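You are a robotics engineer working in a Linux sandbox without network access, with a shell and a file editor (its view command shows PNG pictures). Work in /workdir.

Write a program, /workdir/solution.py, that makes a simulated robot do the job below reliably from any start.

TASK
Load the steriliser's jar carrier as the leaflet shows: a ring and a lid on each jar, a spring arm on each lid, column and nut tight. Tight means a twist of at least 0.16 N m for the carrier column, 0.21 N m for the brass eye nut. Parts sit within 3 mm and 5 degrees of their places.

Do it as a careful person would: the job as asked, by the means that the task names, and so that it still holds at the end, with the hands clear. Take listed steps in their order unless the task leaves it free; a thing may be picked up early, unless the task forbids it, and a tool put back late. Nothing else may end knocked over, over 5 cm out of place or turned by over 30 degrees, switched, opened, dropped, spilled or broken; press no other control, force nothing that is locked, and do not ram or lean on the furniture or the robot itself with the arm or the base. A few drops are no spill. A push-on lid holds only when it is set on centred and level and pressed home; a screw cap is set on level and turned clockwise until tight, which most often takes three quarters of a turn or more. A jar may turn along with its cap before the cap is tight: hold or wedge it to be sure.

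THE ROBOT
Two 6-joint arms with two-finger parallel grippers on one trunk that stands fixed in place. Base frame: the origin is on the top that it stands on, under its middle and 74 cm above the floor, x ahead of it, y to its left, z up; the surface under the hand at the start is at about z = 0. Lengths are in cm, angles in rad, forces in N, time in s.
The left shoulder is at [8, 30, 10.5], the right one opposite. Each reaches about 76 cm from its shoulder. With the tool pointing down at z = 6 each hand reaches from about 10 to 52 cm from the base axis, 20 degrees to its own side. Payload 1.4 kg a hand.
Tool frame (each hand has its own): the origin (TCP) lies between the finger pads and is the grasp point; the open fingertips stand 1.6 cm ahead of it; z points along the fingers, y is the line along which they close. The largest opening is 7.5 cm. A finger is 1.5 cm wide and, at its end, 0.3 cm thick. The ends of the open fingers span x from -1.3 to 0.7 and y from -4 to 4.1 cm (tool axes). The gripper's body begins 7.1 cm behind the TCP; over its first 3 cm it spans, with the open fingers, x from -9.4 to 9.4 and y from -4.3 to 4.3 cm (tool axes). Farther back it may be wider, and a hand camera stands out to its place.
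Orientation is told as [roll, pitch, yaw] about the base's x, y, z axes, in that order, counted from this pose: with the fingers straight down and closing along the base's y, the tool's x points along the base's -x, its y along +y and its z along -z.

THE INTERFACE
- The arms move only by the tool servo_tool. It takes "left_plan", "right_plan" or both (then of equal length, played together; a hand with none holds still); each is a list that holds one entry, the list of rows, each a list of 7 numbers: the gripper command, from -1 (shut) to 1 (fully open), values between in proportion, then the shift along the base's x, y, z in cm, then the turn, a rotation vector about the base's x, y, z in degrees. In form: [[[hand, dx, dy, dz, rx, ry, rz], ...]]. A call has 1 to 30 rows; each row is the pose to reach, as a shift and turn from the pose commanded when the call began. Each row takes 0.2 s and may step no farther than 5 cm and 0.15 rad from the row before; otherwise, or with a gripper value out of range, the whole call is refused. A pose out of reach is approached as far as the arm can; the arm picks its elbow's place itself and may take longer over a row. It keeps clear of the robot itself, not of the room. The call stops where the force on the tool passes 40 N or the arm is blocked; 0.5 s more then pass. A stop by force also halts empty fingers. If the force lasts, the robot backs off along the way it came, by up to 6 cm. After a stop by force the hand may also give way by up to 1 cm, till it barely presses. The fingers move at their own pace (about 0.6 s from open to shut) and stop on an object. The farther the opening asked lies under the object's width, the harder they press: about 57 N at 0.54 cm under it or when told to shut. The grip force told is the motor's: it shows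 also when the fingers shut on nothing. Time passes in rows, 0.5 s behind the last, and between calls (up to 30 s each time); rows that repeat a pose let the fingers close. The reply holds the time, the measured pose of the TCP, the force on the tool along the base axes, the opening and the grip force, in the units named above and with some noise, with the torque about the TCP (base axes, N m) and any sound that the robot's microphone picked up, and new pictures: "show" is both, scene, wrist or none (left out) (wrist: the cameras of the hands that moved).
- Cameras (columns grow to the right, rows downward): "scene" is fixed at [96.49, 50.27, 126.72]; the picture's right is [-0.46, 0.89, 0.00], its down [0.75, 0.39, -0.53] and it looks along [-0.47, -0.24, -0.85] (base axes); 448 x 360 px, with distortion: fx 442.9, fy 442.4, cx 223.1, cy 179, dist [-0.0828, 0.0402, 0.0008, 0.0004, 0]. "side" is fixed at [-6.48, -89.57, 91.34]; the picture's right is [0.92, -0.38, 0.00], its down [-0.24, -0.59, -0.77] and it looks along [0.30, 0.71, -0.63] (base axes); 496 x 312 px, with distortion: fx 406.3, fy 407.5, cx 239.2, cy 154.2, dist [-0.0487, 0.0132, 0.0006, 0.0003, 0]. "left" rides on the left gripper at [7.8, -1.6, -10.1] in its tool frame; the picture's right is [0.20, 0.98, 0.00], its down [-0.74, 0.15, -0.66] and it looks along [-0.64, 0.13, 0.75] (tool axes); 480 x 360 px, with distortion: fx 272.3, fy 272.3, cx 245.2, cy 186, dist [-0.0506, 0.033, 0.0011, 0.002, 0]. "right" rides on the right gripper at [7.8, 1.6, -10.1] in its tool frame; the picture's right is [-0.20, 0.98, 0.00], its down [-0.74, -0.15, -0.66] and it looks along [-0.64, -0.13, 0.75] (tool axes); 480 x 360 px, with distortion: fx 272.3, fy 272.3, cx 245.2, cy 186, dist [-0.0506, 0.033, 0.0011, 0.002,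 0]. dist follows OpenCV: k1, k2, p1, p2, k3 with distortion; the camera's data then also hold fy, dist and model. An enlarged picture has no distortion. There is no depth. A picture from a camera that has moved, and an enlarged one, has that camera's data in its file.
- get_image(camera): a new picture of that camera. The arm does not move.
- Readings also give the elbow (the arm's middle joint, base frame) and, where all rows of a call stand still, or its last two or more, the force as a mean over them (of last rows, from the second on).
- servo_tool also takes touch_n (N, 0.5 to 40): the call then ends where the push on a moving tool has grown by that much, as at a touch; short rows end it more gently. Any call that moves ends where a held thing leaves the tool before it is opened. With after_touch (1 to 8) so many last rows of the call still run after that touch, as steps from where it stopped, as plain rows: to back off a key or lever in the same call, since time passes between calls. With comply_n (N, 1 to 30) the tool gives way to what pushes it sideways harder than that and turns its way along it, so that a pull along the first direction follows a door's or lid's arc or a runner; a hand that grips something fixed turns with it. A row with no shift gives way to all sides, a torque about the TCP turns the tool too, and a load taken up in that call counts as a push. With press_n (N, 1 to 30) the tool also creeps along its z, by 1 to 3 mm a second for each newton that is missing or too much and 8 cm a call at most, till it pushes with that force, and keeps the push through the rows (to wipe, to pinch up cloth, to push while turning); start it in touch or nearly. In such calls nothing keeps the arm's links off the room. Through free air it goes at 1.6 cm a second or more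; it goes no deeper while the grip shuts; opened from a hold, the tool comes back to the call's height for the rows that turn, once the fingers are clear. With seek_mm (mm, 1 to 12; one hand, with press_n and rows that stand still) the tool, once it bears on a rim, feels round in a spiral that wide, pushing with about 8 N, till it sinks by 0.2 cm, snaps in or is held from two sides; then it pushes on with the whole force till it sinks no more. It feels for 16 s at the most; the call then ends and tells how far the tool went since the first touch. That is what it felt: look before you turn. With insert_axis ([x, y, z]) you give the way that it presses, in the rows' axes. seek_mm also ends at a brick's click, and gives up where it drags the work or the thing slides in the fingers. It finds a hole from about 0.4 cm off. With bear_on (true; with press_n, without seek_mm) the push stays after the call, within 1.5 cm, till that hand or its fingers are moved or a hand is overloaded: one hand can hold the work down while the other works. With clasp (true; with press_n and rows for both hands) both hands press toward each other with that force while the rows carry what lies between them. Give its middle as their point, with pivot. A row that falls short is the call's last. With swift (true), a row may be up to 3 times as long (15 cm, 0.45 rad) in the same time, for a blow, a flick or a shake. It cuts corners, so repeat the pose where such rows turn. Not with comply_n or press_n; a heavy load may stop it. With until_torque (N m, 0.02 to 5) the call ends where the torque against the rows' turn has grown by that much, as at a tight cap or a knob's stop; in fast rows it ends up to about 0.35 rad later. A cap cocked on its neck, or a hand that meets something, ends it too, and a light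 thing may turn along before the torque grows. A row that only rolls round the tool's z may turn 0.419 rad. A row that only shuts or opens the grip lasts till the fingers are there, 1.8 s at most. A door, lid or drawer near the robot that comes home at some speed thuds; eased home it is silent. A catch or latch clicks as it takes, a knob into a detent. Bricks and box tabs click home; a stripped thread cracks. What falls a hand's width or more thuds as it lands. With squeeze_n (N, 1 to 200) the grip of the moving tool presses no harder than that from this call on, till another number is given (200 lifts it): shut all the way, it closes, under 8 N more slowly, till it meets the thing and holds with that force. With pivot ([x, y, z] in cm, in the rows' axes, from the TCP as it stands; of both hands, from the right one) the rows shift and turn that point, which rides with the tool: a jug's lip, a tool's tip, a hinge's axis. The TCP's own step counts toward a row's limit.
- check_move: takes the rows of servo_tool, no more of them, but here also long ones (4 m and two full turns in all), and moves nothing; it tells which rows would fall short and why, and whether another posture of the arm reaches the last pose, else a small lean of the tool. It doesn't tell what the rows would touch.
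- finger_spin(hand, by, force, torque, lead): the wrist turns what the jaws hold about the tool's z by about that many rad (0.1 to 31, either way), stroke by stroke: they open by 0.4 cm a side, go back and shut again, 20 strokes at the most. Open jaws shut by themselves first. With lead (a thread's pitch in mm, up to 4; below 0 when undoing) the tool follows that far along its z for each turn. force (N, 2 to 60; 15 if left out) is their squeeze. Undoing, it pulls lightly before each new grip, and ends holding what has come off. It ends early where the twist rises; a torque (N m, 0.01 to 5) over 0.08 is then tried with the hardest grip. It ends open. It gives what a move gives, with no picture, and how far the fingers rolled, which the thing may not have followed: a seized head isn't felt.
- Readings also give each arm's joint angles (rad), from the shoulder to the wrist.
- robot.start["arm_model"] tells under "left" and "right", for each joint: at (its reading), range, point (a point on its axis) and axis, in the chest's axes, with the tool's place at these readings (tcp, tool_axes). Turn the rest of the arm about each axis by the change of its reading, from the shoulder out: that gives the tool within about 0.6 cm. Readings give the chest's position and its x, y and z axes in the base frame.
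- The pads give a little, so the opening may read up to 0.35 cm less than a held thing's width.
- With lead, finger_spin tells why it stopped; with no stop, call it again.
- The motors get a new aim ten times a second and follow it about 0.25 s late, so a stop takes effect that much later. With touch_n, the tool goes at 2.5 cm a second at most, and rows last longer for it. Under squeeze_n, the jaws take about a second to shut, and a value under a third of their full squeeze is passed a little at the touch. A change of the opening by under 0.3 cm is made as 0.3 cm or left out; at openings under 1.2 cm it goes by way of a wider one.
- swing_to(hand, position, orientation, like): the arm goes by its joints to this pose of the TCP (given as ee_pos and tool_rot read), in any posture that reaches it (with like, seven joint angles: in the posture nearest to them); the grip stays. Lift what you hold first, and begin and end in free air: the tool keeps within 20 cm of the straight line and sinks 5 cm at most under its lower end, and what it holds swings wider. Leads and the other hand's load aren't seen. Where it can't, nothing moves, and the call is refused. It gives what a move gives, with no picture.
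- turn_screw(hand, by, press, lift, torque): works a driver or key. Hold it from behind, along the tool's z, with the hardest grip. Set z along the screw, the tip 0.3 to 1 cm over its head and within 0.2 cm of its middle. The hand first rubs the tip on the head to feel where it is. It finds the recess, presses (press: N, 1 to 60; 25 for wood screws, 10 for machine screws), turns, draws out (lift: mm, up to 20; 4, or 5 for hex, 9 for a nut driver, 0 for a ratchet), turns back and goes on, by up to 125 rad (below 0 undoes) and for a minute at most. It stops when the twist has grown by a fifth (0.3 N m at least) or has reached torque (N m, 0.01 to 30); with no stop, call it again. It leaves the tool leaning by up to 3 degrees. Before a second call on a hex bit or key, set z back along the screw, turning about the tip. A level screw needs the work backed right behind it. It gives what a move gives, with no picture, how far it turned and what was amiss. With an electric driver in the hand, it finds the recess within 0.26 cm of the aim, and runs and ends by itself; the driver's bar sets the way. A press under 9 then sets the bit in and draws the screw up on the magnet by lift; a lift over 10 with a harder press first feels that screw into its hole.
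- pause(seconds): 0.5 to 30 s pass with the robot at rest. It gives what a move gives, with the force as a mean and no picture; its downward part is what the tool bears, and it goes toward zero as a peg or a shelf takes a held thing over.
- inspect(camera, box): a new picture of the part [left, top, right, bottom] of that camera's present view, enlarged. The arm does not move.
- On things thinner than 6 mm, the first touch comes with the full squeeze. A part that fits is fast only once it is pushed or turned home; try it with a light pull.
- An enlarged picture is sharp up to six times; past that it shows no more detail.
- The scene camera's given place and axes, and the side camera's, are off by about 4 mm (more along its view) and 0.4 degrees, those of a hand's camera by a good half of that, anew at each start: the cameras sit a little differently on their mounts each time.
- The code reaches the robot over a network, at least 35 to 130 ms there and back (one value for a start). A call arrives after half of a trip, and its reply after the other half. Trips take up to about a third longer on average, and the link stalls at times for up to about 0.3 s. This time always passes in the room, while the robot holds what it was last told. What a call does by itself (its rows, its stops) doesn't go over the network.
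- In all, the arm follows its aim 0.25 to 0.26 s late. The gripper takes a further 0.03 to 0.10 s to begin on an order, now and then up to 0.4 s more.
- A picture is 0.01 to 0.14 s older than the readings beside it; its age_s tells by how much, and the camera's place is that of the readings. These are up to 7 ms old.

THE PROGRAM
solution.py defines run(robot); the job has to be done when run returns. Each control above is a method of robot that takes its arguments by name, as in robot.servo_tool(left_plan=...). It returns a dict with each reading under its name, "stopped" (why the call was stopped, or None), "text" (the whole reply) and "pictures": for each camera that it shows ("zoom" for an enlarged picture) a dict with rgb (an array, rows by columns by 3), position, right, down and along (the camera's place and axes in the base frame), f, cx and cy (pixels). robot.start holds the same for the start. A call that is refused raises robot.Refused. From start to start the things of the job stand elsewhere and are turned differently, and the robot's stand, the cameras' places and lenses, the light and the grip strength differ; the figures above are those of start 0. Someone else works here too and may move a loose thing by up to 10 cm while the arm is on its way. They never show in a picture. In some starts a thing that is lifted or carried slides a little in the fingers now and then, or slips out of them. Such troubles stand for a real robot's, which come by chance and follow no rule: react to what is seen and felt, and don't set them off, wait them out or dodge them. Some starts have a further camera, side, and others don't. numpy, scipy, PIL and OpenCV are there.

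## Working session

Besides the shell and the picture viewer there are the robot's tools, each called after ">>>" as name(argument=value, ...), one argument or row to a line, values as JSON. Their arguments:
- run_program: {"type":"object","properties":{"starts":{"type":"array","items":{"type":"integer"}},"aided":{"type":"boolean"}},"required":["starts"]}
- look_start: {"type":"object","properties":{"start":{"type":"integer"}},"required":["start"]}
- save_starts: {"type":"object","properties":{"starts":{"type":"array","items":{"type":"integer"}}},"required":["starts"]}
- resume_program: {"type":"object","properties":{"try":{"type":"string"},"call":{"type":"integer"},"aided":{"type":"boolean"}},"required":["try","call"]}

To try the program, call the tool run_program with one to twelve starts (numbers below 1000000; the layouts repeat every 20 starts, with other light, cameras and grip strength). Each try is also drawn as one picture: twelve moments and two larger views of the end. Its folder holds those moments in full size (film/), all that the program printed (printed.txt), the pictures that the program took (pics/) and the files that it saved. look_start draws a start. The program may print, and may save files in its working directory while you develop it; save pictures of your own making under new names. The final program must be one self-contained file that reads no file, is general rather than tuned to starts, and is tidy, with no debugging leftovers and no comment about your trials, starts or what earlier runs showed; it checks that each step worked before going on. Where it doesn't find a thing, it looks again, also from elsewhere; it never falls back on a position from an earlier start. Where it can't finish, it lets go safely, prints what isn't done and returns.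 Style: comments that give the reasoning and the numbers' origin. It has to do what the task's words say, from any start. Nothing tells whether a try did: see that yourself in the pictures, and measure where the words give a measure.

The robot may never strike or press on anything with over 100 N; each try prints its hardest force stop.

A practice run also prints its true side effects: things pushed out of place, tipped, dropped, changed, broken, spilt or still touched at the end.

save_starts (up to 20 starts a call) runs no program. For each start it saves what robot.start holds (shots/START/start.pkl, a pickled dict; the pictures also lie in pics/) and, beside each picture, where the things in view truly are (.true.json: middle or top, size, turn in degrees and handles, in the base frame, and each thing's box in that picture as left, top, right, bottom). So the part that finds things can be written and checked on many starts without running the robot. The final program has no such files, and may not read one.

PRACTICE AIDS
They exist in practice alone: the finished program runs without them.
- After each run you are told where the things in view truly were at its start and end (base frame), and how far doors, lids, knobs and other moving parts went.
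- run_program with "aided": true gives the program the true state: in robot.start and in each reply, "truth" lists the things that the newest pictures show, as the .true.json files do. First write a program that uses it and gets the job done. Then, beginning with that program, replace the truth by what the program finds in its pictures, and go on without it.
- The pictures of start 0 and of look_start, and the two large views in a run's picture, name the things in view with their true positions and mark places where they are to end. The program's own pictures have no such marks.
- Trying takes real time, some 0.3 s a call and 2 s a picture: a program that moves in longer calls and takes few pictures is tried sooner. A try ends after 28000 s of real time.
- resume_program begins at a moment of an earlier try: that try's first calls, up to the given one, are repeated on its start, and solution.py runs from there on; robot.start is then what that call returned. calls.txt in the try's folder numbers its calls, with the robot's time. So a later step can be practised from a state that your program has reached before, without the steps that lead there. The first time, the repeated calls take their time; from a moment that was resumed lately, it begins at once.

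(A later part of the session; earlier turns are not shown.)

```bash
cd /workdir; cat src/j_scout.py src/l_run.py src/i_find.py
```

```text
# ---------------------------------------------------------------- looking

class Scout:
    """Finds out, with the hands' cameras, where the hands and the parts truly are."""

    def __init__(self, robot):
        self.arms = self.left, self.right = Arm(robot, "left"), Arm(robot, "right")
        self.room = Room(self.arms)
        self.plate, self.loaded = None, []
        self.random = np.random.default_rng(0)  # makes a second look or attempt differ from the first
        self.parked = set()

    def go(self, arm, *poses):
        """Go to the first of these poses that there is a way to."""
        self.parked.discard(arm)
        for q in map(arm.posture, poses):
            if q is not None and self.room.travel(arm, q):
                return
        raise Failed(f"the {arm.side} arm finds no way to {poses[0][:3, 3].round()}")

    def park(self, arm):
        if arm not in self.parked:
            self.go(arm, arm.leaning(arm.foot + 24 * heading(np.sign(arm.foot[1]) * 65 * DEG) + 20 * Z, 15 * DEG))
            self.parked.add(arm)

    def make_way(self, arm):
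        """Get the other arm out of this one's way."""
        self.park(self.left if arm is self.right else self.right)
        self.parked.discard(arm)

    # -- calibration

    def spot_plate(self):
        """Look round with the left hand till the plate is found; gives its rough middle."""
        arm = self.left
        for (reach, height), direction in itertools.product(((20, 17), (32, 15)), (-20, 15, -50, 45)):
            outward = heading(direction * DEG)
            self.go(arm, arm.leaning(arm.foot + reach * outward + height * Z, 8 * DEG))
            found = find_plate(arm.look(), arm.tip + 10 * outward, 26)
            if found is not None:
                return flat(found[:3, 3])
        raise Failed("the carrier base was not found")

    def calibration_postures(self, arm, middle, count):
        """Postures that show the plate and differ as much as they can, in an order that makes short ways."""
        found, outward = [], rot(Z * bearing(middle - arm.foot))
        for _ in range(1500):
            lean, side, roll, distance = self.random.uniform([-15, -35, -112, 24], [35, 35, 112, 42])
            tool = outward @ rot(-Y * lean * DEG) @ rot(X * side * DEG) @ rot(Z * roll * DEG) @ DOWN
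            sight = tool @ arm.eye[:3, :3] @ unit(np.array([0, -0.25, 1]))  # above the fingertips
            pose = frame(middle - distance * sight - tool @ arm.eye[:3, 3], tool)
            # The leaflet stands beyond the plate; near the foot the hand would meet its own arm.
            reach = norm(flat(place(pose, HAND[:, :3]) - arm.foot))
            if (sight[2] < -0.6 and 13 < reach.min() and reach.max() < max(42, norm(middle - arm.foot) - 8)
                    and self.room.clearance(arm, [pose], hand_balls(OPENING))[0] > 2):
                q = arm.posture(pose)
                found += [] if q is None else [q]
            if len(found) > 6 * count:
                break
        chosen = found[:1]
        while len(chosen) < min(count, len(found)):
            chosen.append(max(found, key=lambda q: norm(np.array(chosen) - q).min()))
        return sorted(chosen, key=lambda q: q[5])

    def calibrate_arm(self, arm, middle, count, plate=None):
        """Learn an arm's errors, and its camera's white, from the plate. Gives the plate's pose,
        or None if the views don't agree within 1 mm, as when the plate was moved meanwhile."""
        views, greys = [], []
        for q in self.calibration_postures(arm, middle, count):
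            if self.room.travel(arm, q):
                view = arm.look(middle + circle(Plate.radius + 1, PLATE_TOP))
                view.plate = find_plate(view, middle, 15)
                if view.plate is not None:
                    pixels = view.pixels(place(view.plate, np.r_[circle(3, PLATE_TOP), circle(8, PLATE_TOP)]))
                    greys.append(hues(view.sample(view.rgb, pixels))[view.sees(pixels)])
                    views.append(view)
        if len(views) <= count / 2:
            return None
        plate, misfit = calibrate(arm, views, plate)
        arm.grey = np.median(np.concatenate(greys), 0)
        return plate if misfit < 0.1 else None

    def calibrate_arms(self):
        for _ in range(4):
            pose = self.calibrate_arm(self.left, self.spot_plate(), 12)
            self.park(self.left)
            if pose is None:
                continue
            self.make_way(self.right)
            agreed = self.calibrate_arm(self.right, pose[:3, 3], 8, pose) is not None
            self.make_way(self.left)
            # The plate ties the two arms together only if it has stayed where it was.
            if agreed and norm(self.spot_plate() - flat(pose[:3, 3])) < 1:
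                self.plate = Plate(pose)
                self.room.parts.append(self.plate)
                return
        raise Failed("the arms could not be calibrated on the carrier base")

    # -- looking round

    def lookouts(self, arm):
        """Tool poses to look from: above everything on the table, and too near the foot to meet the leaflet."""
        side = np.sign(arm.foot[1])
        tools = np.array([arm.leaning(arm.foot + reach * heading(side * direction * DEG) + Z * height, lean * DEG, roll * DEG)
                          for direction, reach, (height, lean), roll in itertools.product(
                              range(-75, 121, 15), (17, 24, 31, 38), ((15, 0), (19, 15), (23, 30)), (0, 55, -55, 105, -105))])
        tools = tools[arm.leeway(tools) > 0.05]
        tools = tools[[norm(flat(place(tool, HAND[:, :3]) - arm.foot)).max() < 42 for tool in tools]]
        return tools[self.room.clearance(arm, tools, arm.balls, arm.held) > 2]

    def scan(self, arm, points, most):
        """Views that show each of these points about three times, picked greedily."""
        self.make_way(arm)
        if not arm.held:
            arm.open_to(OPENING)
        tools, chosen, seen = self.lookouts(arm), [], np.zeros(len(points))
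        # Beyond 7 pixels a cm a view shows no more of the parts' shapes.
        worth = np.array([np.minimum(arm.sharpness(tool, points) / 7, 1) * self.random.uniform(0.85, 1) for tool in tools])
        while len(chosen) < min(most, len(tools)):
            gains = np.sum(np.exp(-seen / 1.5) - np.exp(-(seen + worth) / 1.5), 1)
            if gains.max() < 0.01 * len(points):
                break
            chosen.append(arm.posture(tools[gains.argmax()]))
            seen += worth[gains.argmax()]
            worth[gains.argmax()] = 0
        chosen = [q for q in chosen if q is not None]
        while chosen:
            q = chosen.pop(int(np.argmin([norm(q - arm.q) for q in chosen])))
            if self.room.travel(arm, q):
                yield arm.look()

    def nearest_arm(self, point):
        return min(self.arms, key=lambda arm: norm(point - arm.foot))

    def look_down(self, arm, part):
        """Go to a lookout, near by if it can be, that shows a part well."""
        self.make_way(arm)
        tools = self.lookouts(arm)
        rim = part.bulk + circle(part.radius + 1, 0, 8)
        worth = (np.array([arm.sharpness(tool, rim).min() for tool in tools]) * self.random.uniform(0.9, 1, len(tools))
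                 - 0.5 * norm(arm.postures(tools) - arm.q))
        self.go(arm, *tools[np.argsort(-worth)[:3]])

    def confirm(self, part, views):
        """Take an enlarged picture of a part that was made out from afar, and settle how it lies."""
        arm = self.nearest_arm(part.middle)
        self.look_down(arm, part)
        part.pose, score = identify(type(part), part.bulk, views + [arm.look(part.surround)])
        return score > 0.75 * part.sure

    def missing(self, kind):
        return kind.count - sum(isinstance(part, kind) for part in self.room.parts)

    def make_out(self, views, kinds, lifts=(0,)):
        """Enter the missing parts that the views show into the room."""
        found = [part for kind in kinds if self.missing(kind)
                 for part in detect(kind, views, self.room, self.missing(kind), kind.level + np.array(lifts))]
        for part in sorted(found, key=lambda part: -part.middle[1]):
            if self.confirm(part, views):
                self.room.parts.append(part)

    def survey(self):
        """Look over the whole table, from new places each time, until every part is found."""
        views = []
        for _ in range(3):
            self.room.unknown = max(self.room.unknown, TALLEST)
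            for arm, (low, high) in ((self.left, (12, 80)), (self.right, (-42, 20))):
                points = np.array(list(itertools.product(range(0, 67, 3), range(low, high, 3), [2.0])))
                views += self.scan(arm, points[np.abs(norm(flat(points - arm.foot)) - 37.5) < 26.5], 10)
            if not self.loaded:
                self.room.ground = map_ground(views, self.plate, np.array([arm.foot for arm in self.arms]))
            self.make_out(views, KINDS)
            if not any(map(self.missing, KINDS)):
                break
        self.room.unknown = 0.0

    def search(self, part):
        """Find a part again that was moved or has slipped: first round its last place, then everywhere."""
        arm = self.left if self.left.held else self.nearest_arm(part.middle)
        around = flat(part.middle) + 2 * Z + np.concatenate([circle(radius, 0, 4 * radius) for radius in (2, 6, 10, 14)])
        if part is self.plate:
            self.room.unknown = max([TALLEST] + [place(each.pose, each.hull)[:, 2].max() for each in self.loaded])
            for view in itertools.chain(*(self.scan(self.left, around, 4) for _ in range(2))):
                if self.move_plate(follow_plate(view, part.pose, 12)):
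                    self.room.unknown = 0.0
                    return
            raise Failed("the carrier base was not found again")
        self.room.parts.remove(part)
        self.room.unknown = TALLEST
        # It may have come down on the jars, if any are in the carrier.
        lifts = (0, Jar.shoulder) if self.loaded and norm(flat(part.middle - self.plate.middle)) < 14 else (0,)
        self.make_out(list(self.scan(arm, around, 5)), [type(part)], lifts)
        if self.missing(type(part)):
            self.survey()
        self.room.unknown = 0.0

    # -- close looks

    def observe(self, arm, part, shift=0.5, tilt=0.1):
        """Fit a part, expected within this shift (cm) and tilt, to an enlarged picture; tells whether it shows."""
        kind, views, middle = type(part), [arm.look(part.surround)], frame(Z * part.height / 2)
        pose, score = fit_edges(kind, part.pose, views, [shift] * 3 + [tilt] * 3)
        # It may lie farther off than one fit reaches; such a fit has to be clearly the better one.
        steps = np.diag([1, 1, 1, 0.25, 0.25, 0.4])
        starts = [nudged(part.pose @ middle, step) @ inverse(middle) for step in np.r_[steps, -steps]]
        other, rival = best_fit(kind, starts, views, [0.7] * 3 + [0.15] * 3)
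        if rival > max(1.2 * score, part.sure):
            pose, score = other, rival
        if score > 0.7 * part.sure:
            part.pose = pose
        return score > 0.7 * part.sure

    def examine(self, arm, part):
        if not self.observe(arm, part):
            raise Lost(part)

    def observe_held(self, arm):
        """See how the part sits in the fingers now; it may have slid."""
        arm.held.pose = arm.pose @ arm.hold
        self.observe(arm, arm.held, 0.2, 0.07)
        arm.hold = inverse(arm.pose) @ arm.held.pose

    def observe_loaded(self, arm, part):
        """See where on the plate a part stands; its seat leaves it a millimetre."""
        pose, score = fit_edges(type(part), part.pose, [arm.look(part.surround)], [0.08, 0.08, 0.03, 0.004, 0.004, 0.01],
                                (0.25, 0.15, 0.1, 0.06))
        if score > part.sure:
            part.pose = pose

    def observe_plate(self, arm):
        view = arm.look(self.plate.pose[:3, 3] + circle(Plate.radius + 0.5, PLATE_TOP))
        if not self.move_plate(follow_plate(view, self.plate.pose, 1.5)):
            raise Lost(self.plate)

    def move_plate(self, pose):
        """Take over a new pose of the plate, if there is one, for all that is on it too."""
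        if pose is not None:
            change = pose @ inverse(self.plate.pose)
            for part in (self.plate, *self.loaded):
                part.pose = change @ part.pose
        return pose is not None


def run(robot):
    job = Job(robot)
    try:
        job.calibrate_arms()
        job.survey()
        job.load()
        print("The carrier is loaded.")
    except (Failed, robot.Refused) as failure:
        print(f"Not done: {failure}. On the carrier so far: {[part.name for part in job.loaded]}")
    for step in (job.empty_hands, *(lambda arm=arm: job.park(arm) for arm in job.arms)):
        try:
            step()
        except (Failed, robot.Refused) as failure:
            print(f"Not tidied up: {failure}")


# ---------------------------------------------------------------- finding things

KINDS = (Ring, Lid, Nut, Jar, Spring, Column)


def hues(rgb):
    level = np.log(rgb.astype(np.float32) + 6)
    return np.stack([level[..., 0] - level[..., 1], level[..., 1] - level[..., 2], level.mean(-1)], -1)


def share(views, test, height, unless=None):
    """For each cell of the table, at a height, the share of the views that show a colour there, and their weight."""
    points, total, weight = Ground.points + height * Z, 0, 0
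    for view in views:
        colours = np.moveaxis(hues(cv2.GaussianBlur(view.rgb, (0, 0), 0.7)) - view.grey, -1, 0)
        pixels, sight = view.pixels(points), view.pose[:3, 3] - points
        counts = view.sees(pixels) * (sight @ view.pose[:3, 2] < 0) * (30 / norm(sight)) ** 2
        if unless is not None:
            counts = counts * (1 - view.sample(unless(*colours).astype(np.float32), pixels))
        total, weight = total + counts * view.sample(test(*colours).astype(np.float32), pixels), weight + counts
    return total / (weight + 0.05), weight


def disc(radius):
    return cv2.getStructuringElement(cv2.MORPH_ELLIPSE, (2 * round(radius / Ground.step) + 1,) * 2)


def map_ground(views, plate, feet):
    """The mats are the large blue patches; tall is what is large and neither table nor mat in nearly all views."""
    points = Ground.points
    on_plate = norm(flat(points - plate.middle)) < Plate.radius + 1
    blue = lambda red, yellow, light: (red < -0.1) & (yellow < -0.06)
    wood = lambda red, yellow, light: (red > 0.15) & (yellow > 0.2)
    patches = ((share(views, blue, MAT_TOP, Jar.coloured)[0] > 0.45) & ~on_plate).astype(np.uint8)
    patches = cv2.morphologyEx(cv2.morphologyEx(patches, cv2.MORPH_OPEN, disc(1)), cv2.MORPH_CLOSE, disc(1.5))
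    mats = np.zeros_like(patches)
    for outline in cv2.findContours(patches, cv2.RETR_EXTERNAL, cv2.CHAIN_APPROX_NONE)[0]:
        if cv2.contourArea(outline) * Ground.step ** 2 > 150:
            cv2.fillConvexPoly(mats, (16 * cv2.boxPoints(cv2.minAreaRect(outline))).round().astype(np.int32), 1, shift=4)
    table, weight = share(views, wood, 0, Jar.coloured)
    by_robot = (points[..., 0] < 11) & (np.min([np.abs(points[..., 1] - y) for y in (0, *feet[:, 1])], 0) < 13)
    clear = ((table > 0.5) | (mats > 0) | on_plate) & ~by_robot
    other = ((table < 0.2) & (weight > 0.2) & ~clear & (points[..., 0] > 11)).astype(np.uint8)
    tall = cv2.morphologyEx(cv2.morphologyEx(other, cv2.MORPH_CLOSE, disc(1.5)), cv2.MORPH_OPEN, disc(4)) > 0
    # Small things on the table are parts, which are kept track of by themselves.
    clear = cv2.morphologyEx(clear.astype(np.uint8), cv2.MORPH_CLOSE, disc(4)) > 0
    return Ground(mats > 0, tall, clear & ~tall)


def candidates(kind, views, heights, allowed):
    """Places where the views show a patch of a part's colour and shape, the best first."""
    side = np.arange(-10, 10.1, Ground.step)
    offsets = np.stack(np.broadcast_arrays(side[:, None], side, 0), -1)
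    shapes = {}
    for spin in spins(24)[:12]:
        inside = kind.covers(*np.moveaxis(place(spin, offsets)[..., :2], -1, 0)).astype(np.uint8)
        around = cv2.dilate(inside, disc(2)) - cv2.dilate(inside, disc(1))
        shapes[inside.tobytes()] = inside / inside.sum() - 0.7 * around / around.sum()
    fits = []
    for height in heights:
        colour = share(views, kind.coloured, height)[0]
        # Seen at a slant, a tall part leaves a streak; the blur puts the peak in its middle.
        fit = np.max([cv2.filter2D(colour, -1, shape) for shape in shapes.values()], 0)
        fits.append(cv2.GaussianBlur(fit, (0, 0), 3 if kind is Jar else 0.5) * allowed)
    best, found = np.max(fits, 0), []
    while best.max() > 0.15 and len(found) < kind.count + 3:
        cell = np.unravel_index(best.argmax(), best.shape)
        found.append((best[cell], Ground.points[cell] + Z * heights[np.argmax([fit[cell] for fit in fits])]))
        best[norm(Ground.points - Ground.points[cell]) < 3.5] = 0
    return found


def best_fit(kind, poses, views, doubt):
    """Fit a part from each of these poses, roughly; then the likeliest three in earnest."""
    if len(poses) > 3:
        rough = [fit_edges(kind, pose, views, doubt, (0.9, 0.6, 0.35, 0.2)) for pose in poses]
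        poses = [pose for pose, _ in sorted(rough, key=lambda fit: -fit[1])[:3]]
    return max((fit_edges(kind, pose, views, doubt) for pose in poses), key=lambda fit: fit[1])


def identify(kind, point, views):
    """The pose of a part whose main body lies about at a point, and how well it agrees with the views."""
    def worth(view):
        shown = view.sees(view.pixels(point + circle(kind.radius + 0.5, 0, 12))).mean()
        return (shown ** 3 * view.focal[0] / norm(view.pose[:3, 3] - point)
                * ((point - view.pose[:3, 3]) @ view.pose[:3, 2] > 0))

    bulk = kind(np.eye(4)).bulk
    poses = [frame(point - rotation @ bulk, rotation) for rotation in kind.attitudes()]
    views, doubt = sorted(views, key=worth)[-3:], [0.7] * 3 + [0.15] * 3
    fits = [best_fit(kind, group, views, doubt) for lies in (False, True)
            if (group := [pose for pose in poses if kind(pose).lies == lies])]
    # A jar's filling looks much the same standing or lying, and a jar lies only after a mishap.
    return max(fits, key=lambda fit: fit[1] * (0.7 if kind is Jar and kind(fit[0]).lies else 1))


def detect(kind, views, room, wanted, heights):
    """Up to so many parts of a kind that the views show and the room doesn't know of yet."""
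    ground = room.ground
    # The leaflet has pictures of the parts, and the robot's own foot plates are grey.
    allowed = (ground.to_tall > -1.5) & (ground.to_clear < 1)
    found = []
    for strength, point in candidates(kind, views, heights, allowed):
        if all(part.distance(point) > 0.3 or not isinstance(part, kind) for part in room.parts):
            pose, score = identify(kind, point, views)
            if score > 0.75 * kind.sure:
                found.append((score + strength / 2, kind(pose)))
    parts = []
    for _, part in sorted(found, key=lambda each: -each[0]):
        if len(parts) < wanted and all(norm(part.bulk - other.bulk) > 2.5 + 2 * (kind is Jar)
                                       for other in parts + room.parts if isinstance(other, kind)):
            parts.append(part)
    return parts
```

```bash
cd /workdir; cat src/k_job.py
```

```text
# ---------------------------------------------------------------- the job

# Where to aim next (cm) when a part has come down on the rim; a stud catches within about 1 mm.
FEELERS = [np.zeros(3)] * 2 + [size * heading(angle * DEG) for size, angles in
                               ((0.1, (0, 180, 90, 270)), (0.17, (45, 225, 135, 315))) for angle in angles]
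WRIST_STIFFNESS = STIFFNESS[5] / 100  # N m per rad


class Job(Scout):
    """Loads the carrier in the leaflet's order. The plate lies out of the right arm's reach,
    so the left hand puts everything on, and the right one brings what is too far for it."""

    # -- planning

    def best_goal(self, arm, part, grip, goals, rise):
        """Of the poses that goals(grip) offers for a part, the least awkward one, with its cost."""
        poses, costs = goals(grip)
        costs = costs + self.room.awkwardness(arm, poses @ grip, part, part.width + 1.2, rise)
        return (costs.min(), poses[costs.argmin()]) if len(poses) else (np.inf, None)

    def best_grip(self, arm, part, goals, rise=2.5):
        """The grip with which an arm can best take a part to one of the goals, with its cost."""
        best = np.inf, None
        if not part.grips():
            return best
        costs, grips = map(np.array, zip(*part.grips()))
        costs += self.room.awkwardness(arm, part.pose @ grips, part, part.width + part.spare)
        costs += self.random.uniform(0, 0.1, len(costs))
        for i in np.argsort(costs):
            if costs[i] >= best[0] - 0.2:
                break
            cost = costs[i] + self.best_goal(arm, part, grips[i], goals, rise)[0]
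            best = (cost, grips[i]) if cost < best[0] else best
        return best

    def spots(self, arm, part, size):
        """Clear, level places for a part that suit both this arm and the left one, with their costs."""
        ground = self.room.ground
        points = ground.points[::3, ::3].reshape(-1, 3)
        points = points + np.outer(ground.height(points), Z)
        gaps = np.min([-ground.at(ground.to_clear, points), np.abs(ground.at(ground.to_mat, points))]
                      + [other.distance(points + 0.5 * Z) - 1.5 for other in self.room.parts if other is not part], 0)
        own, left = (norm(flat(points - each.foot)) for each in (arm, self.left))
        # The arms work best 25 to 38 cm from their feet, and away from the robot's pole.
        drawbacks = np.array([left - 38, own - 42, 25 - left, 25 - own, 22 - norm(points), size + 4 - gaps])
        costs = np.maximum(drawbacks, 0).sum(0) / 4 + norm(points - part.middle) / 40
        chosen = []
        for i in np.argsort(costs):
            if gaps[i] > size + 1 and left[i] < 46 and all(norm(points[i] - points[j]) > 4 for j in chosen):
                chosen.append(i)
                if len(chosen) == 14:
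                    break
        return points[chosen], costs[chosen]

    def standing_goals(self, arm, part):
        points, costs = self.spots(arm, part, part.radius)
        totter = part.totter if part.lies else 0.0
        poses = np.array([frame(point + Z * part.base * np.sin(totter)) @ spin for point in points for spin in spins(24)])

        def goals(grip):
            # Whatever tilt the part makes good by itself keeps the hand that much farther from the table.
            tilt = frame(rotation=rot(unit(cross(grip[:3, 2], -Z)) * totter))
            return poses.reshape(-1, 4, 4) @ tilt, np.repeat(costs, 24)
        return goals

    def lying_goals(self, arm, part):
        """Ways to lay a part down again so that one of the hands can then stand it up."""
        points, costs = self.spots(arm, part, part.height / 2)
        level = along(part.pose, unit(flat(part.axis)), part.radius * Z - unit(flat(part.axis)) * part.height / 2)
        poses = np.array([frame(point) @ spin @ level for point in points for spin in spins(24)]).reshape(-1, 4, 4)
        grips = [grip for cost, grip in part.grips() if cost == 0 and 0.62 < -grip[2, 2] < 0.73]  # 45 and 50 degrees
        then = np.min([self.room.awkwardness(each, poses @ grip, part, part.width + part.spare)
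                       for each in self.arms for grip in grips], 0)
        good = np.isfinite(then)
        return lambda grip: (poses[good], (np.repeat(costs, 24) + 2 * then)[good])

    # -- taking and leaving

    def take(self, arm, part, grip):
        """Take a part with this grip, unless a look from near by calls for another."""
        self.make_way(arm)
        arm.open_to(part.width + part.spare)
        planned = part.pose
        # A fit may spin a part about its axis, which is nothing to the fingers.
        tool = lambda back: drawn_back(along(planned, part.axis, part.pose[:3, 3]) @ grip, back)
        self.go(arm, *(tool(back) for back in (6, 4.5, 3)))
        self.examine(arm, part)
        if (between(part.axis, planned[:3, 2]) > 20 * DEG
                or np.isinf(self.room.awkwardness(arm, tool(0)[None], part, part.width + part.spare)[0])):
            return
        arm.line(tool(2), step=1)
        arm.settle(tool(2), within=0.2)
        self.observe(arm, part, 0.2, 0.04)
        arm.line(tool(0.5), step=0.5, free=False)
        arm.edge_to(tool(0), free=False)
        arm.settle(tool(0), tries=2, free=False)
        arm.open_to(0, 3, squeeze_n=part.squeeze)
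        if abs(arm.width - part.width) > min(0.6, 0.45 * part.width):
            self.withdraw(arm, part.width + part.spare)
            raise Lost(part)
        # Closing has drawn the part into the middle between the fingers.
        hold = inverse(arm.pose) @ part.pose
        arm.held, arm.hold = part, shifted(hold, Y * (inverse(grip)[1, 3] - hold[1, 3]))
        arm.line(shifted(arm.pose, 2.3 * Z), step=0.6)
        self.observe_held(arm)

    def withdraw(self, arm, width):
        """Open, and leave along the fingers; where that is too high for the arm, partly to the side."""
        arm.follow([arm.q], free=False)
        arm.open_to(width, 3)
        for back, aside in ((4, 0), (3, 0), (2, 3), (2, -3), (1, 3), (1, -3)):
            lifted = drawn_back(arm.pose, back, 0.5)
            path = arm.straight([lifted, lifted @ frame(-aside * X)], 0.8)
            if path is not None:
                arm.follow(path, free=False)
                return

    def release(self, arm):
        part = arm.let_go()
        self.withdraw(arm, part.width + min(part.spare - 0.5, 1.4))
        return part

    def set_down(self, arm, goals):
        part = arm.held
        cost, goal = self.best_goal(arm, part, inverse(arm.hold), goals, 2.5)
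        if not np.isfinite(cost):
            raise Failed(f"there is no place to set the {part.name} down")
        tool = lambda height: shifted(goal, Z * height) @ inverse(arm.hold)
        self.go(arm, tool(2.4), tool(1.5))
        self.observe_held(arm)
        arm.line(tool(0.7), step=0.5)
        arm.edge_to(tool(0.3), twist=2.0)
        arm.line(tool(-0.1), step=0.15, free=False, push=(0, 1))
        self.release(arm)
        if not part.lies:
            part.pose = along(part.pose, Z, flat(goal[:3, 3]) + Z * self.room.ground.height(goal[:3, 3]))
        self.examine(arm, part)

    def bring(self, part):
        """Stand a part where the left hand can take it well, or lay it so that it can be stood up."""
        for make_goals in (self.standing_goals, self.lying_goals)[:1 + part.lies]:
            options = [(arm, make_goals(arm, part)) for arm in self.arms]
            (cost, grip), arm, goals = min(((self.best_grip(arm, part, goals), arm, goals) for arm, goals in options),
                                           key=lambda option: option[0][0])
            if np.isfinite(cost):
                self.take(arm, part, grip)
                if arm.held:
                    self.set_down(arm, goals)
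                return True
        return False

    # -- putting on

    def line_up(self, arm, seat):
        """Hold the part just over its seat and look at both, until neither turns out to be elsewhere."""
        height = 1.4 if seat.kind is Ring else seat.rim + 1.2
        aside = frame(-1.6 * X * (seat.kind is Nut))  # straight over the stud, the nut would hide it
        near = lambda grip, poses: (poses, norm(poses[:, :3, 0] - (arm.pose @ arm.hold)[:3, 0])
                                    * (norm(flat(arm.tip - seat.pose[:3, 3])) < 4))
        for _ in range(4):
            cost, goal = self.best_goal(arm, arm.held, inverse(arm.hold), lambda grip: near(grip, seat.poses(grip)), height)
            if not np.isfinite(cost):
                return False
            tool, before = shifted(goal, Z * height) @ inverse(arm.hold) @ aside, (seat.pose, arm.hold)
            if norm(tool[:3, 3] - arm.tip) > 1 or norm(rotvec(tool @ inverse(arm.pose))) > 0.15:
                self.go(arm, shifted(tool, 0.6 * Z), tool)
            arm.line(tool, step=0.4)
            self.observe_plate(arm)
            self.observe_held(arm)
            if seat.under is not None:
                self.observe_loaded(arm, seat.under)
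            if all(norm(a[:3, 3] - b[:3, 3]) < 0.6 and between(a[:3, 2], b[:3, 2]) < 0.1
                   for a, b in zip(before, (seat.pose, arm.hold))):
                return True
        return False

    def lower(self, arm, seat):
        """Lower the held part into its seat. It creeps, since the joints stick and slip by a millimetre or two."""
        part = arm.held
        for feeler in FEELERS:
            if not self.line_up(arm, seat):
                return False
            home, foot = seat.home(arm.pose @ arm.hold), arm.hold[:3, 3]
            tool = lambda height: shifted(home, feeler + Z * height) @ inverse(arm.hold)
            height = lambda: place(arm.pose, foot)[2] - home[2, 3]
            for above in (1.0, 0.7, 0.4, 0.2, 0.05)[seat.kind is not Nut:]:
                arm.edge_to(tool(seat.rim + above), foot, part.twist, free=above > 0.3)
            arm.edge_to(tool(seat.rim - 0.5), foot, part.twist, free=False, push=(0, 1))
            if height() < seat.rim - 0.15:
                arm.line(shifted(arm.pose, Z * (part.thread - 0.05 - height())), step=0.25, free=False, push=(0, 1.5))
                if height() < part.thread + min(0.35, seat.rim / 2):
                    return True
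            arm.line(shifted(arm.pose, Z * (seat.rim + 1.2 - height())), step=0.4, free=False)
        return False

    def hook(self, arm, seat):
        """Dip the ring's free side round the neck and draw it against it, which centres it for its short fall."""
        if not self.line_up(arm, seat):
            return False
        grip = inverse(arm.hold)
        pinch = unit(flat(place(grip, 1.1 * Z)))
        direction = bearing((arm.pose @ arm.hold)[:3, :3] @ pinch)
        for gap, above in ((0.3, 1.1), (0.3, 0.7), (0.2, 0.4), (0.1, 0.25), (-0.05, 0.2)):
            arm.edge_to(seat.hooked(grip, direction, gap, above) @ grip, place(arm.hold, -Ring.hole * pinch), 1.5,
                        free=gap > 0.15)
        return True

    # -- screwing

    def stroke(self, arm, seat):
        """Tool poses, 10 degrees apart, along the longest clockwise turn that the hand can make round a part."""
        part, runs = seat.part, []
        for lean in (0, 10, 20):
            tools = shifted(seat.pose, Z * part.thread / 2) @ spins(36)[::-1] @ part.grip(0, lean * DEG)
            # The wrist's last joint cannot turn right round, so the circle is cut where it is farthest out.
            tools = np.roll(tools, -np.abs(arm.postures(tools)[:, 5]).argmax(), 0)
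            good = (arm.leeway(tools) > 0.15) & (self.room.clearance(arm, tools, hand_balls(part.width + 1.6), part) > 0)
            runs += [tools[list(run)] for ok, run in itertools.groupby(range(36), lambda i: good[i]) if ok]
            run = max(runs, key=len, default=[])
            if len(run) >= 8:
                return run[max(len(run) - 18, 0) // 2:][:18]
        raise Failed(f"the hand has no room to turn the {part.name}")

    def screw(self, seat):
        """Turn the part that sits on its thread clockwise, stroke by stroke, until it is tight."""
        arm, part, seated = self.left, seat.part, False
        self.make_way(arm)
        arm.open_to(part.width + 1.6)
        self.go(arm, *(drawn_back(self.stroke(arm, seat)[0], back) for back in (4.5, 3, 2)))
        for _ in range(20):
            self.observe_plate(arm)
            tools = self.stroke(arm, seat)
            arm.line(tools[0], step=0.7)
            arm.settle(tools[0], within=0.08)
            # At 15 N the fingers slip at 0.27 N m, at 30 N at twice that, which spares the thread.
            arm.open_to(0, 3, squeeze_n=30 if seated else 15)
            if abs(arm.width - part.width) > 0.5:
                self.withdraw(arm, part.width + 1.6)
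                self.loaded.remove(part)
                seat.part = None
                raise Lost(part)
            if seated and self.tighten(arm, part):
                self.withdraw(arm, part.width + 1.6)
                return
            seated = not seated and self.run_down(arm, tools)
            arm.follow([arm.q], free=False)
            arm.open_to(part.width + 1.6, 2)
            arm.line(*tools[norm(tools[:, :3, 0] - arm.pose[:3, 0]).argmin()::-1], step=2.6)
        raise Failed(f"the {part.name} did not come tight")

    @staticmethod
    def run_down(arm, tools):
        """One stroke; tells whether the part has met its seat. Running freely it takes under 0.1 N m.

        It goes 20 degrees at a time, as the light plate turns along once the part is down."""
        for i in range(1, len(tools), 2):
            arm.line(*tools[i:i + 2], step=2.0, free=False)
            if arm.torque[2] > 0.16:
                return True
        return False

    def tighten(self, arm, part):
        """Lead the wrist by just the angle that gives twice the twist asked for, till the part follows no more.

        The hand bears down meanwhile, so that the plate does not turn along."""
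        push, middle = 10, self.plate.pose[:3, 3]
        arm.follow([arm.q] * 3, free=False, push=(0, push))
        start, lead, firm = arm.pose, 2.2 * part.tight / WRIST_STIFFNESS, 0
        for _ in range(14):
            angle = rotvec(arm.pose @ inverse(start))[2] - lead
            arm.line(turned(start, rot(Z * angle), middle), step=0.3, free=False, push=(push, push))
            firm += arm.torque[2] > 1.6 * part.tight
            if firm == 2:
                return True
        return False

    # -- the steps

    def loose(self, kind):
        """The parts of a kind that are not on yet, the nearest first."""
        parts = [part for part in self.room.parts if isinstance(part, kind) and part not in self.loaded]
        return sorted(parts, key=lambda part: norm(flat(part.middle - self.left.foot)))

    def check(self, seat, part):
        """Look whether a part sits in its seat; if so, it goes with the plate from now on."""
        self.observe_plate(self.left)
        self.examine(self.left, part)
        if seat.holds(part):
            part.pose = along(part.pose, Z, flat(part.pose[:3, 3]) + Z * seat.pose[2, 3])
            seat.part = part
            self.loaded.append(part)

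    def pick(self, seat):
        """Take a part for a seat with the left hand, or else bring one to where that can be done."""
        arm = self.left
        if not self.loose(seat.kind):
            self.survey()
        parts = self.loose(seat.kind)
        # One that has come down on the carrier, but not in its seat, is in the way of the others.
        parts = [part for part in parts if norm(flat(part.middle - self.plate.middle)) < Plate.radius] or parts
        for part in parts:
            if seat.holds(part):
                self.look_down(arm, part)
                return self.check(seat, part)
            if not part.lies:
                cost, grip = self.best_grip(arm, part, lambda grip: (seat.poses(grip), 0.0), seat.rim + 1.2)
                if cost < 5:
                    return self.take(arm, part, grip)
        # If none can be got at, a neighbour has to make room.
        neighbours = sorted((other for other in self.loose(KINDS) if other not in parts
                             and any(part.distance(other.middle) < other.radius + 6 for part in parts)),
                            key=lambda other: parts[0].distance(other.middle) - other.radius)
        if not any(self.bring(part) for part in parts + neighbours):
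            raise Failed(f"no hand can get a {seat.kind.name} to its place")

    def put(self, seat):
        arm = self.left
        if (self.hook if seat.kind is Ring else self.lower)(arm, seat):
            part = self.release(arm)
            part.pose = seat.home(part.pose)
            self.check(seat, part)
        else:
            self.set_down(arm, self.standing_goals(arm, arm.held))

    def fill(self, seat):
        """Go on from whatever state a mishap leaves, until the seat has its part."""
        failures = 0
        for _ in range(24):
            try:
                if seat.part is not None:
                    if seat.part.thread:
                        self.screw(seat)
                    return seat.part
                (self.put if isinstance(self.left.held, seat.kind) else self.pick)(seat)
            except Lost as lost:
                print(lost)
                self.search(lost.part)
            except Failed as failure:
                failures += 1
                if failures > 3:
                    raise
                print(failure)
                self.empty_hands()
        raise Failed(f"the {seat.kind.name} could not be put on")

    def empty_hands(self):
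        for arm in self.arms:
            if arm.held:
                self.set_down(arm, self.standing_goals(arm, arm.held))

    def load(self):
        """The heights are the parts' own, stacked: plate, jar's shoulder, ring, lid, spring's hub."""
        plate = self.plate
        shoulder = PLATE_TOP + Jar.shoulder
        lid_top = shoulder + Ring.height + Lid.height
        stud_top = PLATE_TOP + Column.height
        self.room.parts += [Holder(part) for part in self.loose((Ring, Spring))]
        self.fill(Seat(plate, Column, PLATE_TOP * Z, Plate.height - PLATE_TOP))
        # The far cups come first: the hand leans in from the arm's side.
        cups = sorted(Plate.cups, key=lambda cup: -norm(flat(place(plate.pose, cup) - self.left.foot)))
        jars = [self.fill(Seat(plate, Jar, cup, Plate.height - PLATE_TOP)) for cup in cups]
        for kind, height in ((Ring, shoulder), (Lid, shoulder + Ring.height)):
            for cup, jar in zip(cups, jars):
                self.fill(Seat(plate, kind, flat(cup) + Z * height, PLATE_TOP + Jar.height - height, jar))
        self.fill(Seat(plate, Spring, Z * lid_top, stud_top - lid_top))
        self.fill(Seat(plate, Nut, Z * (lid_top + Spring.height), stud_top - lid_top - Spring.height))
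```

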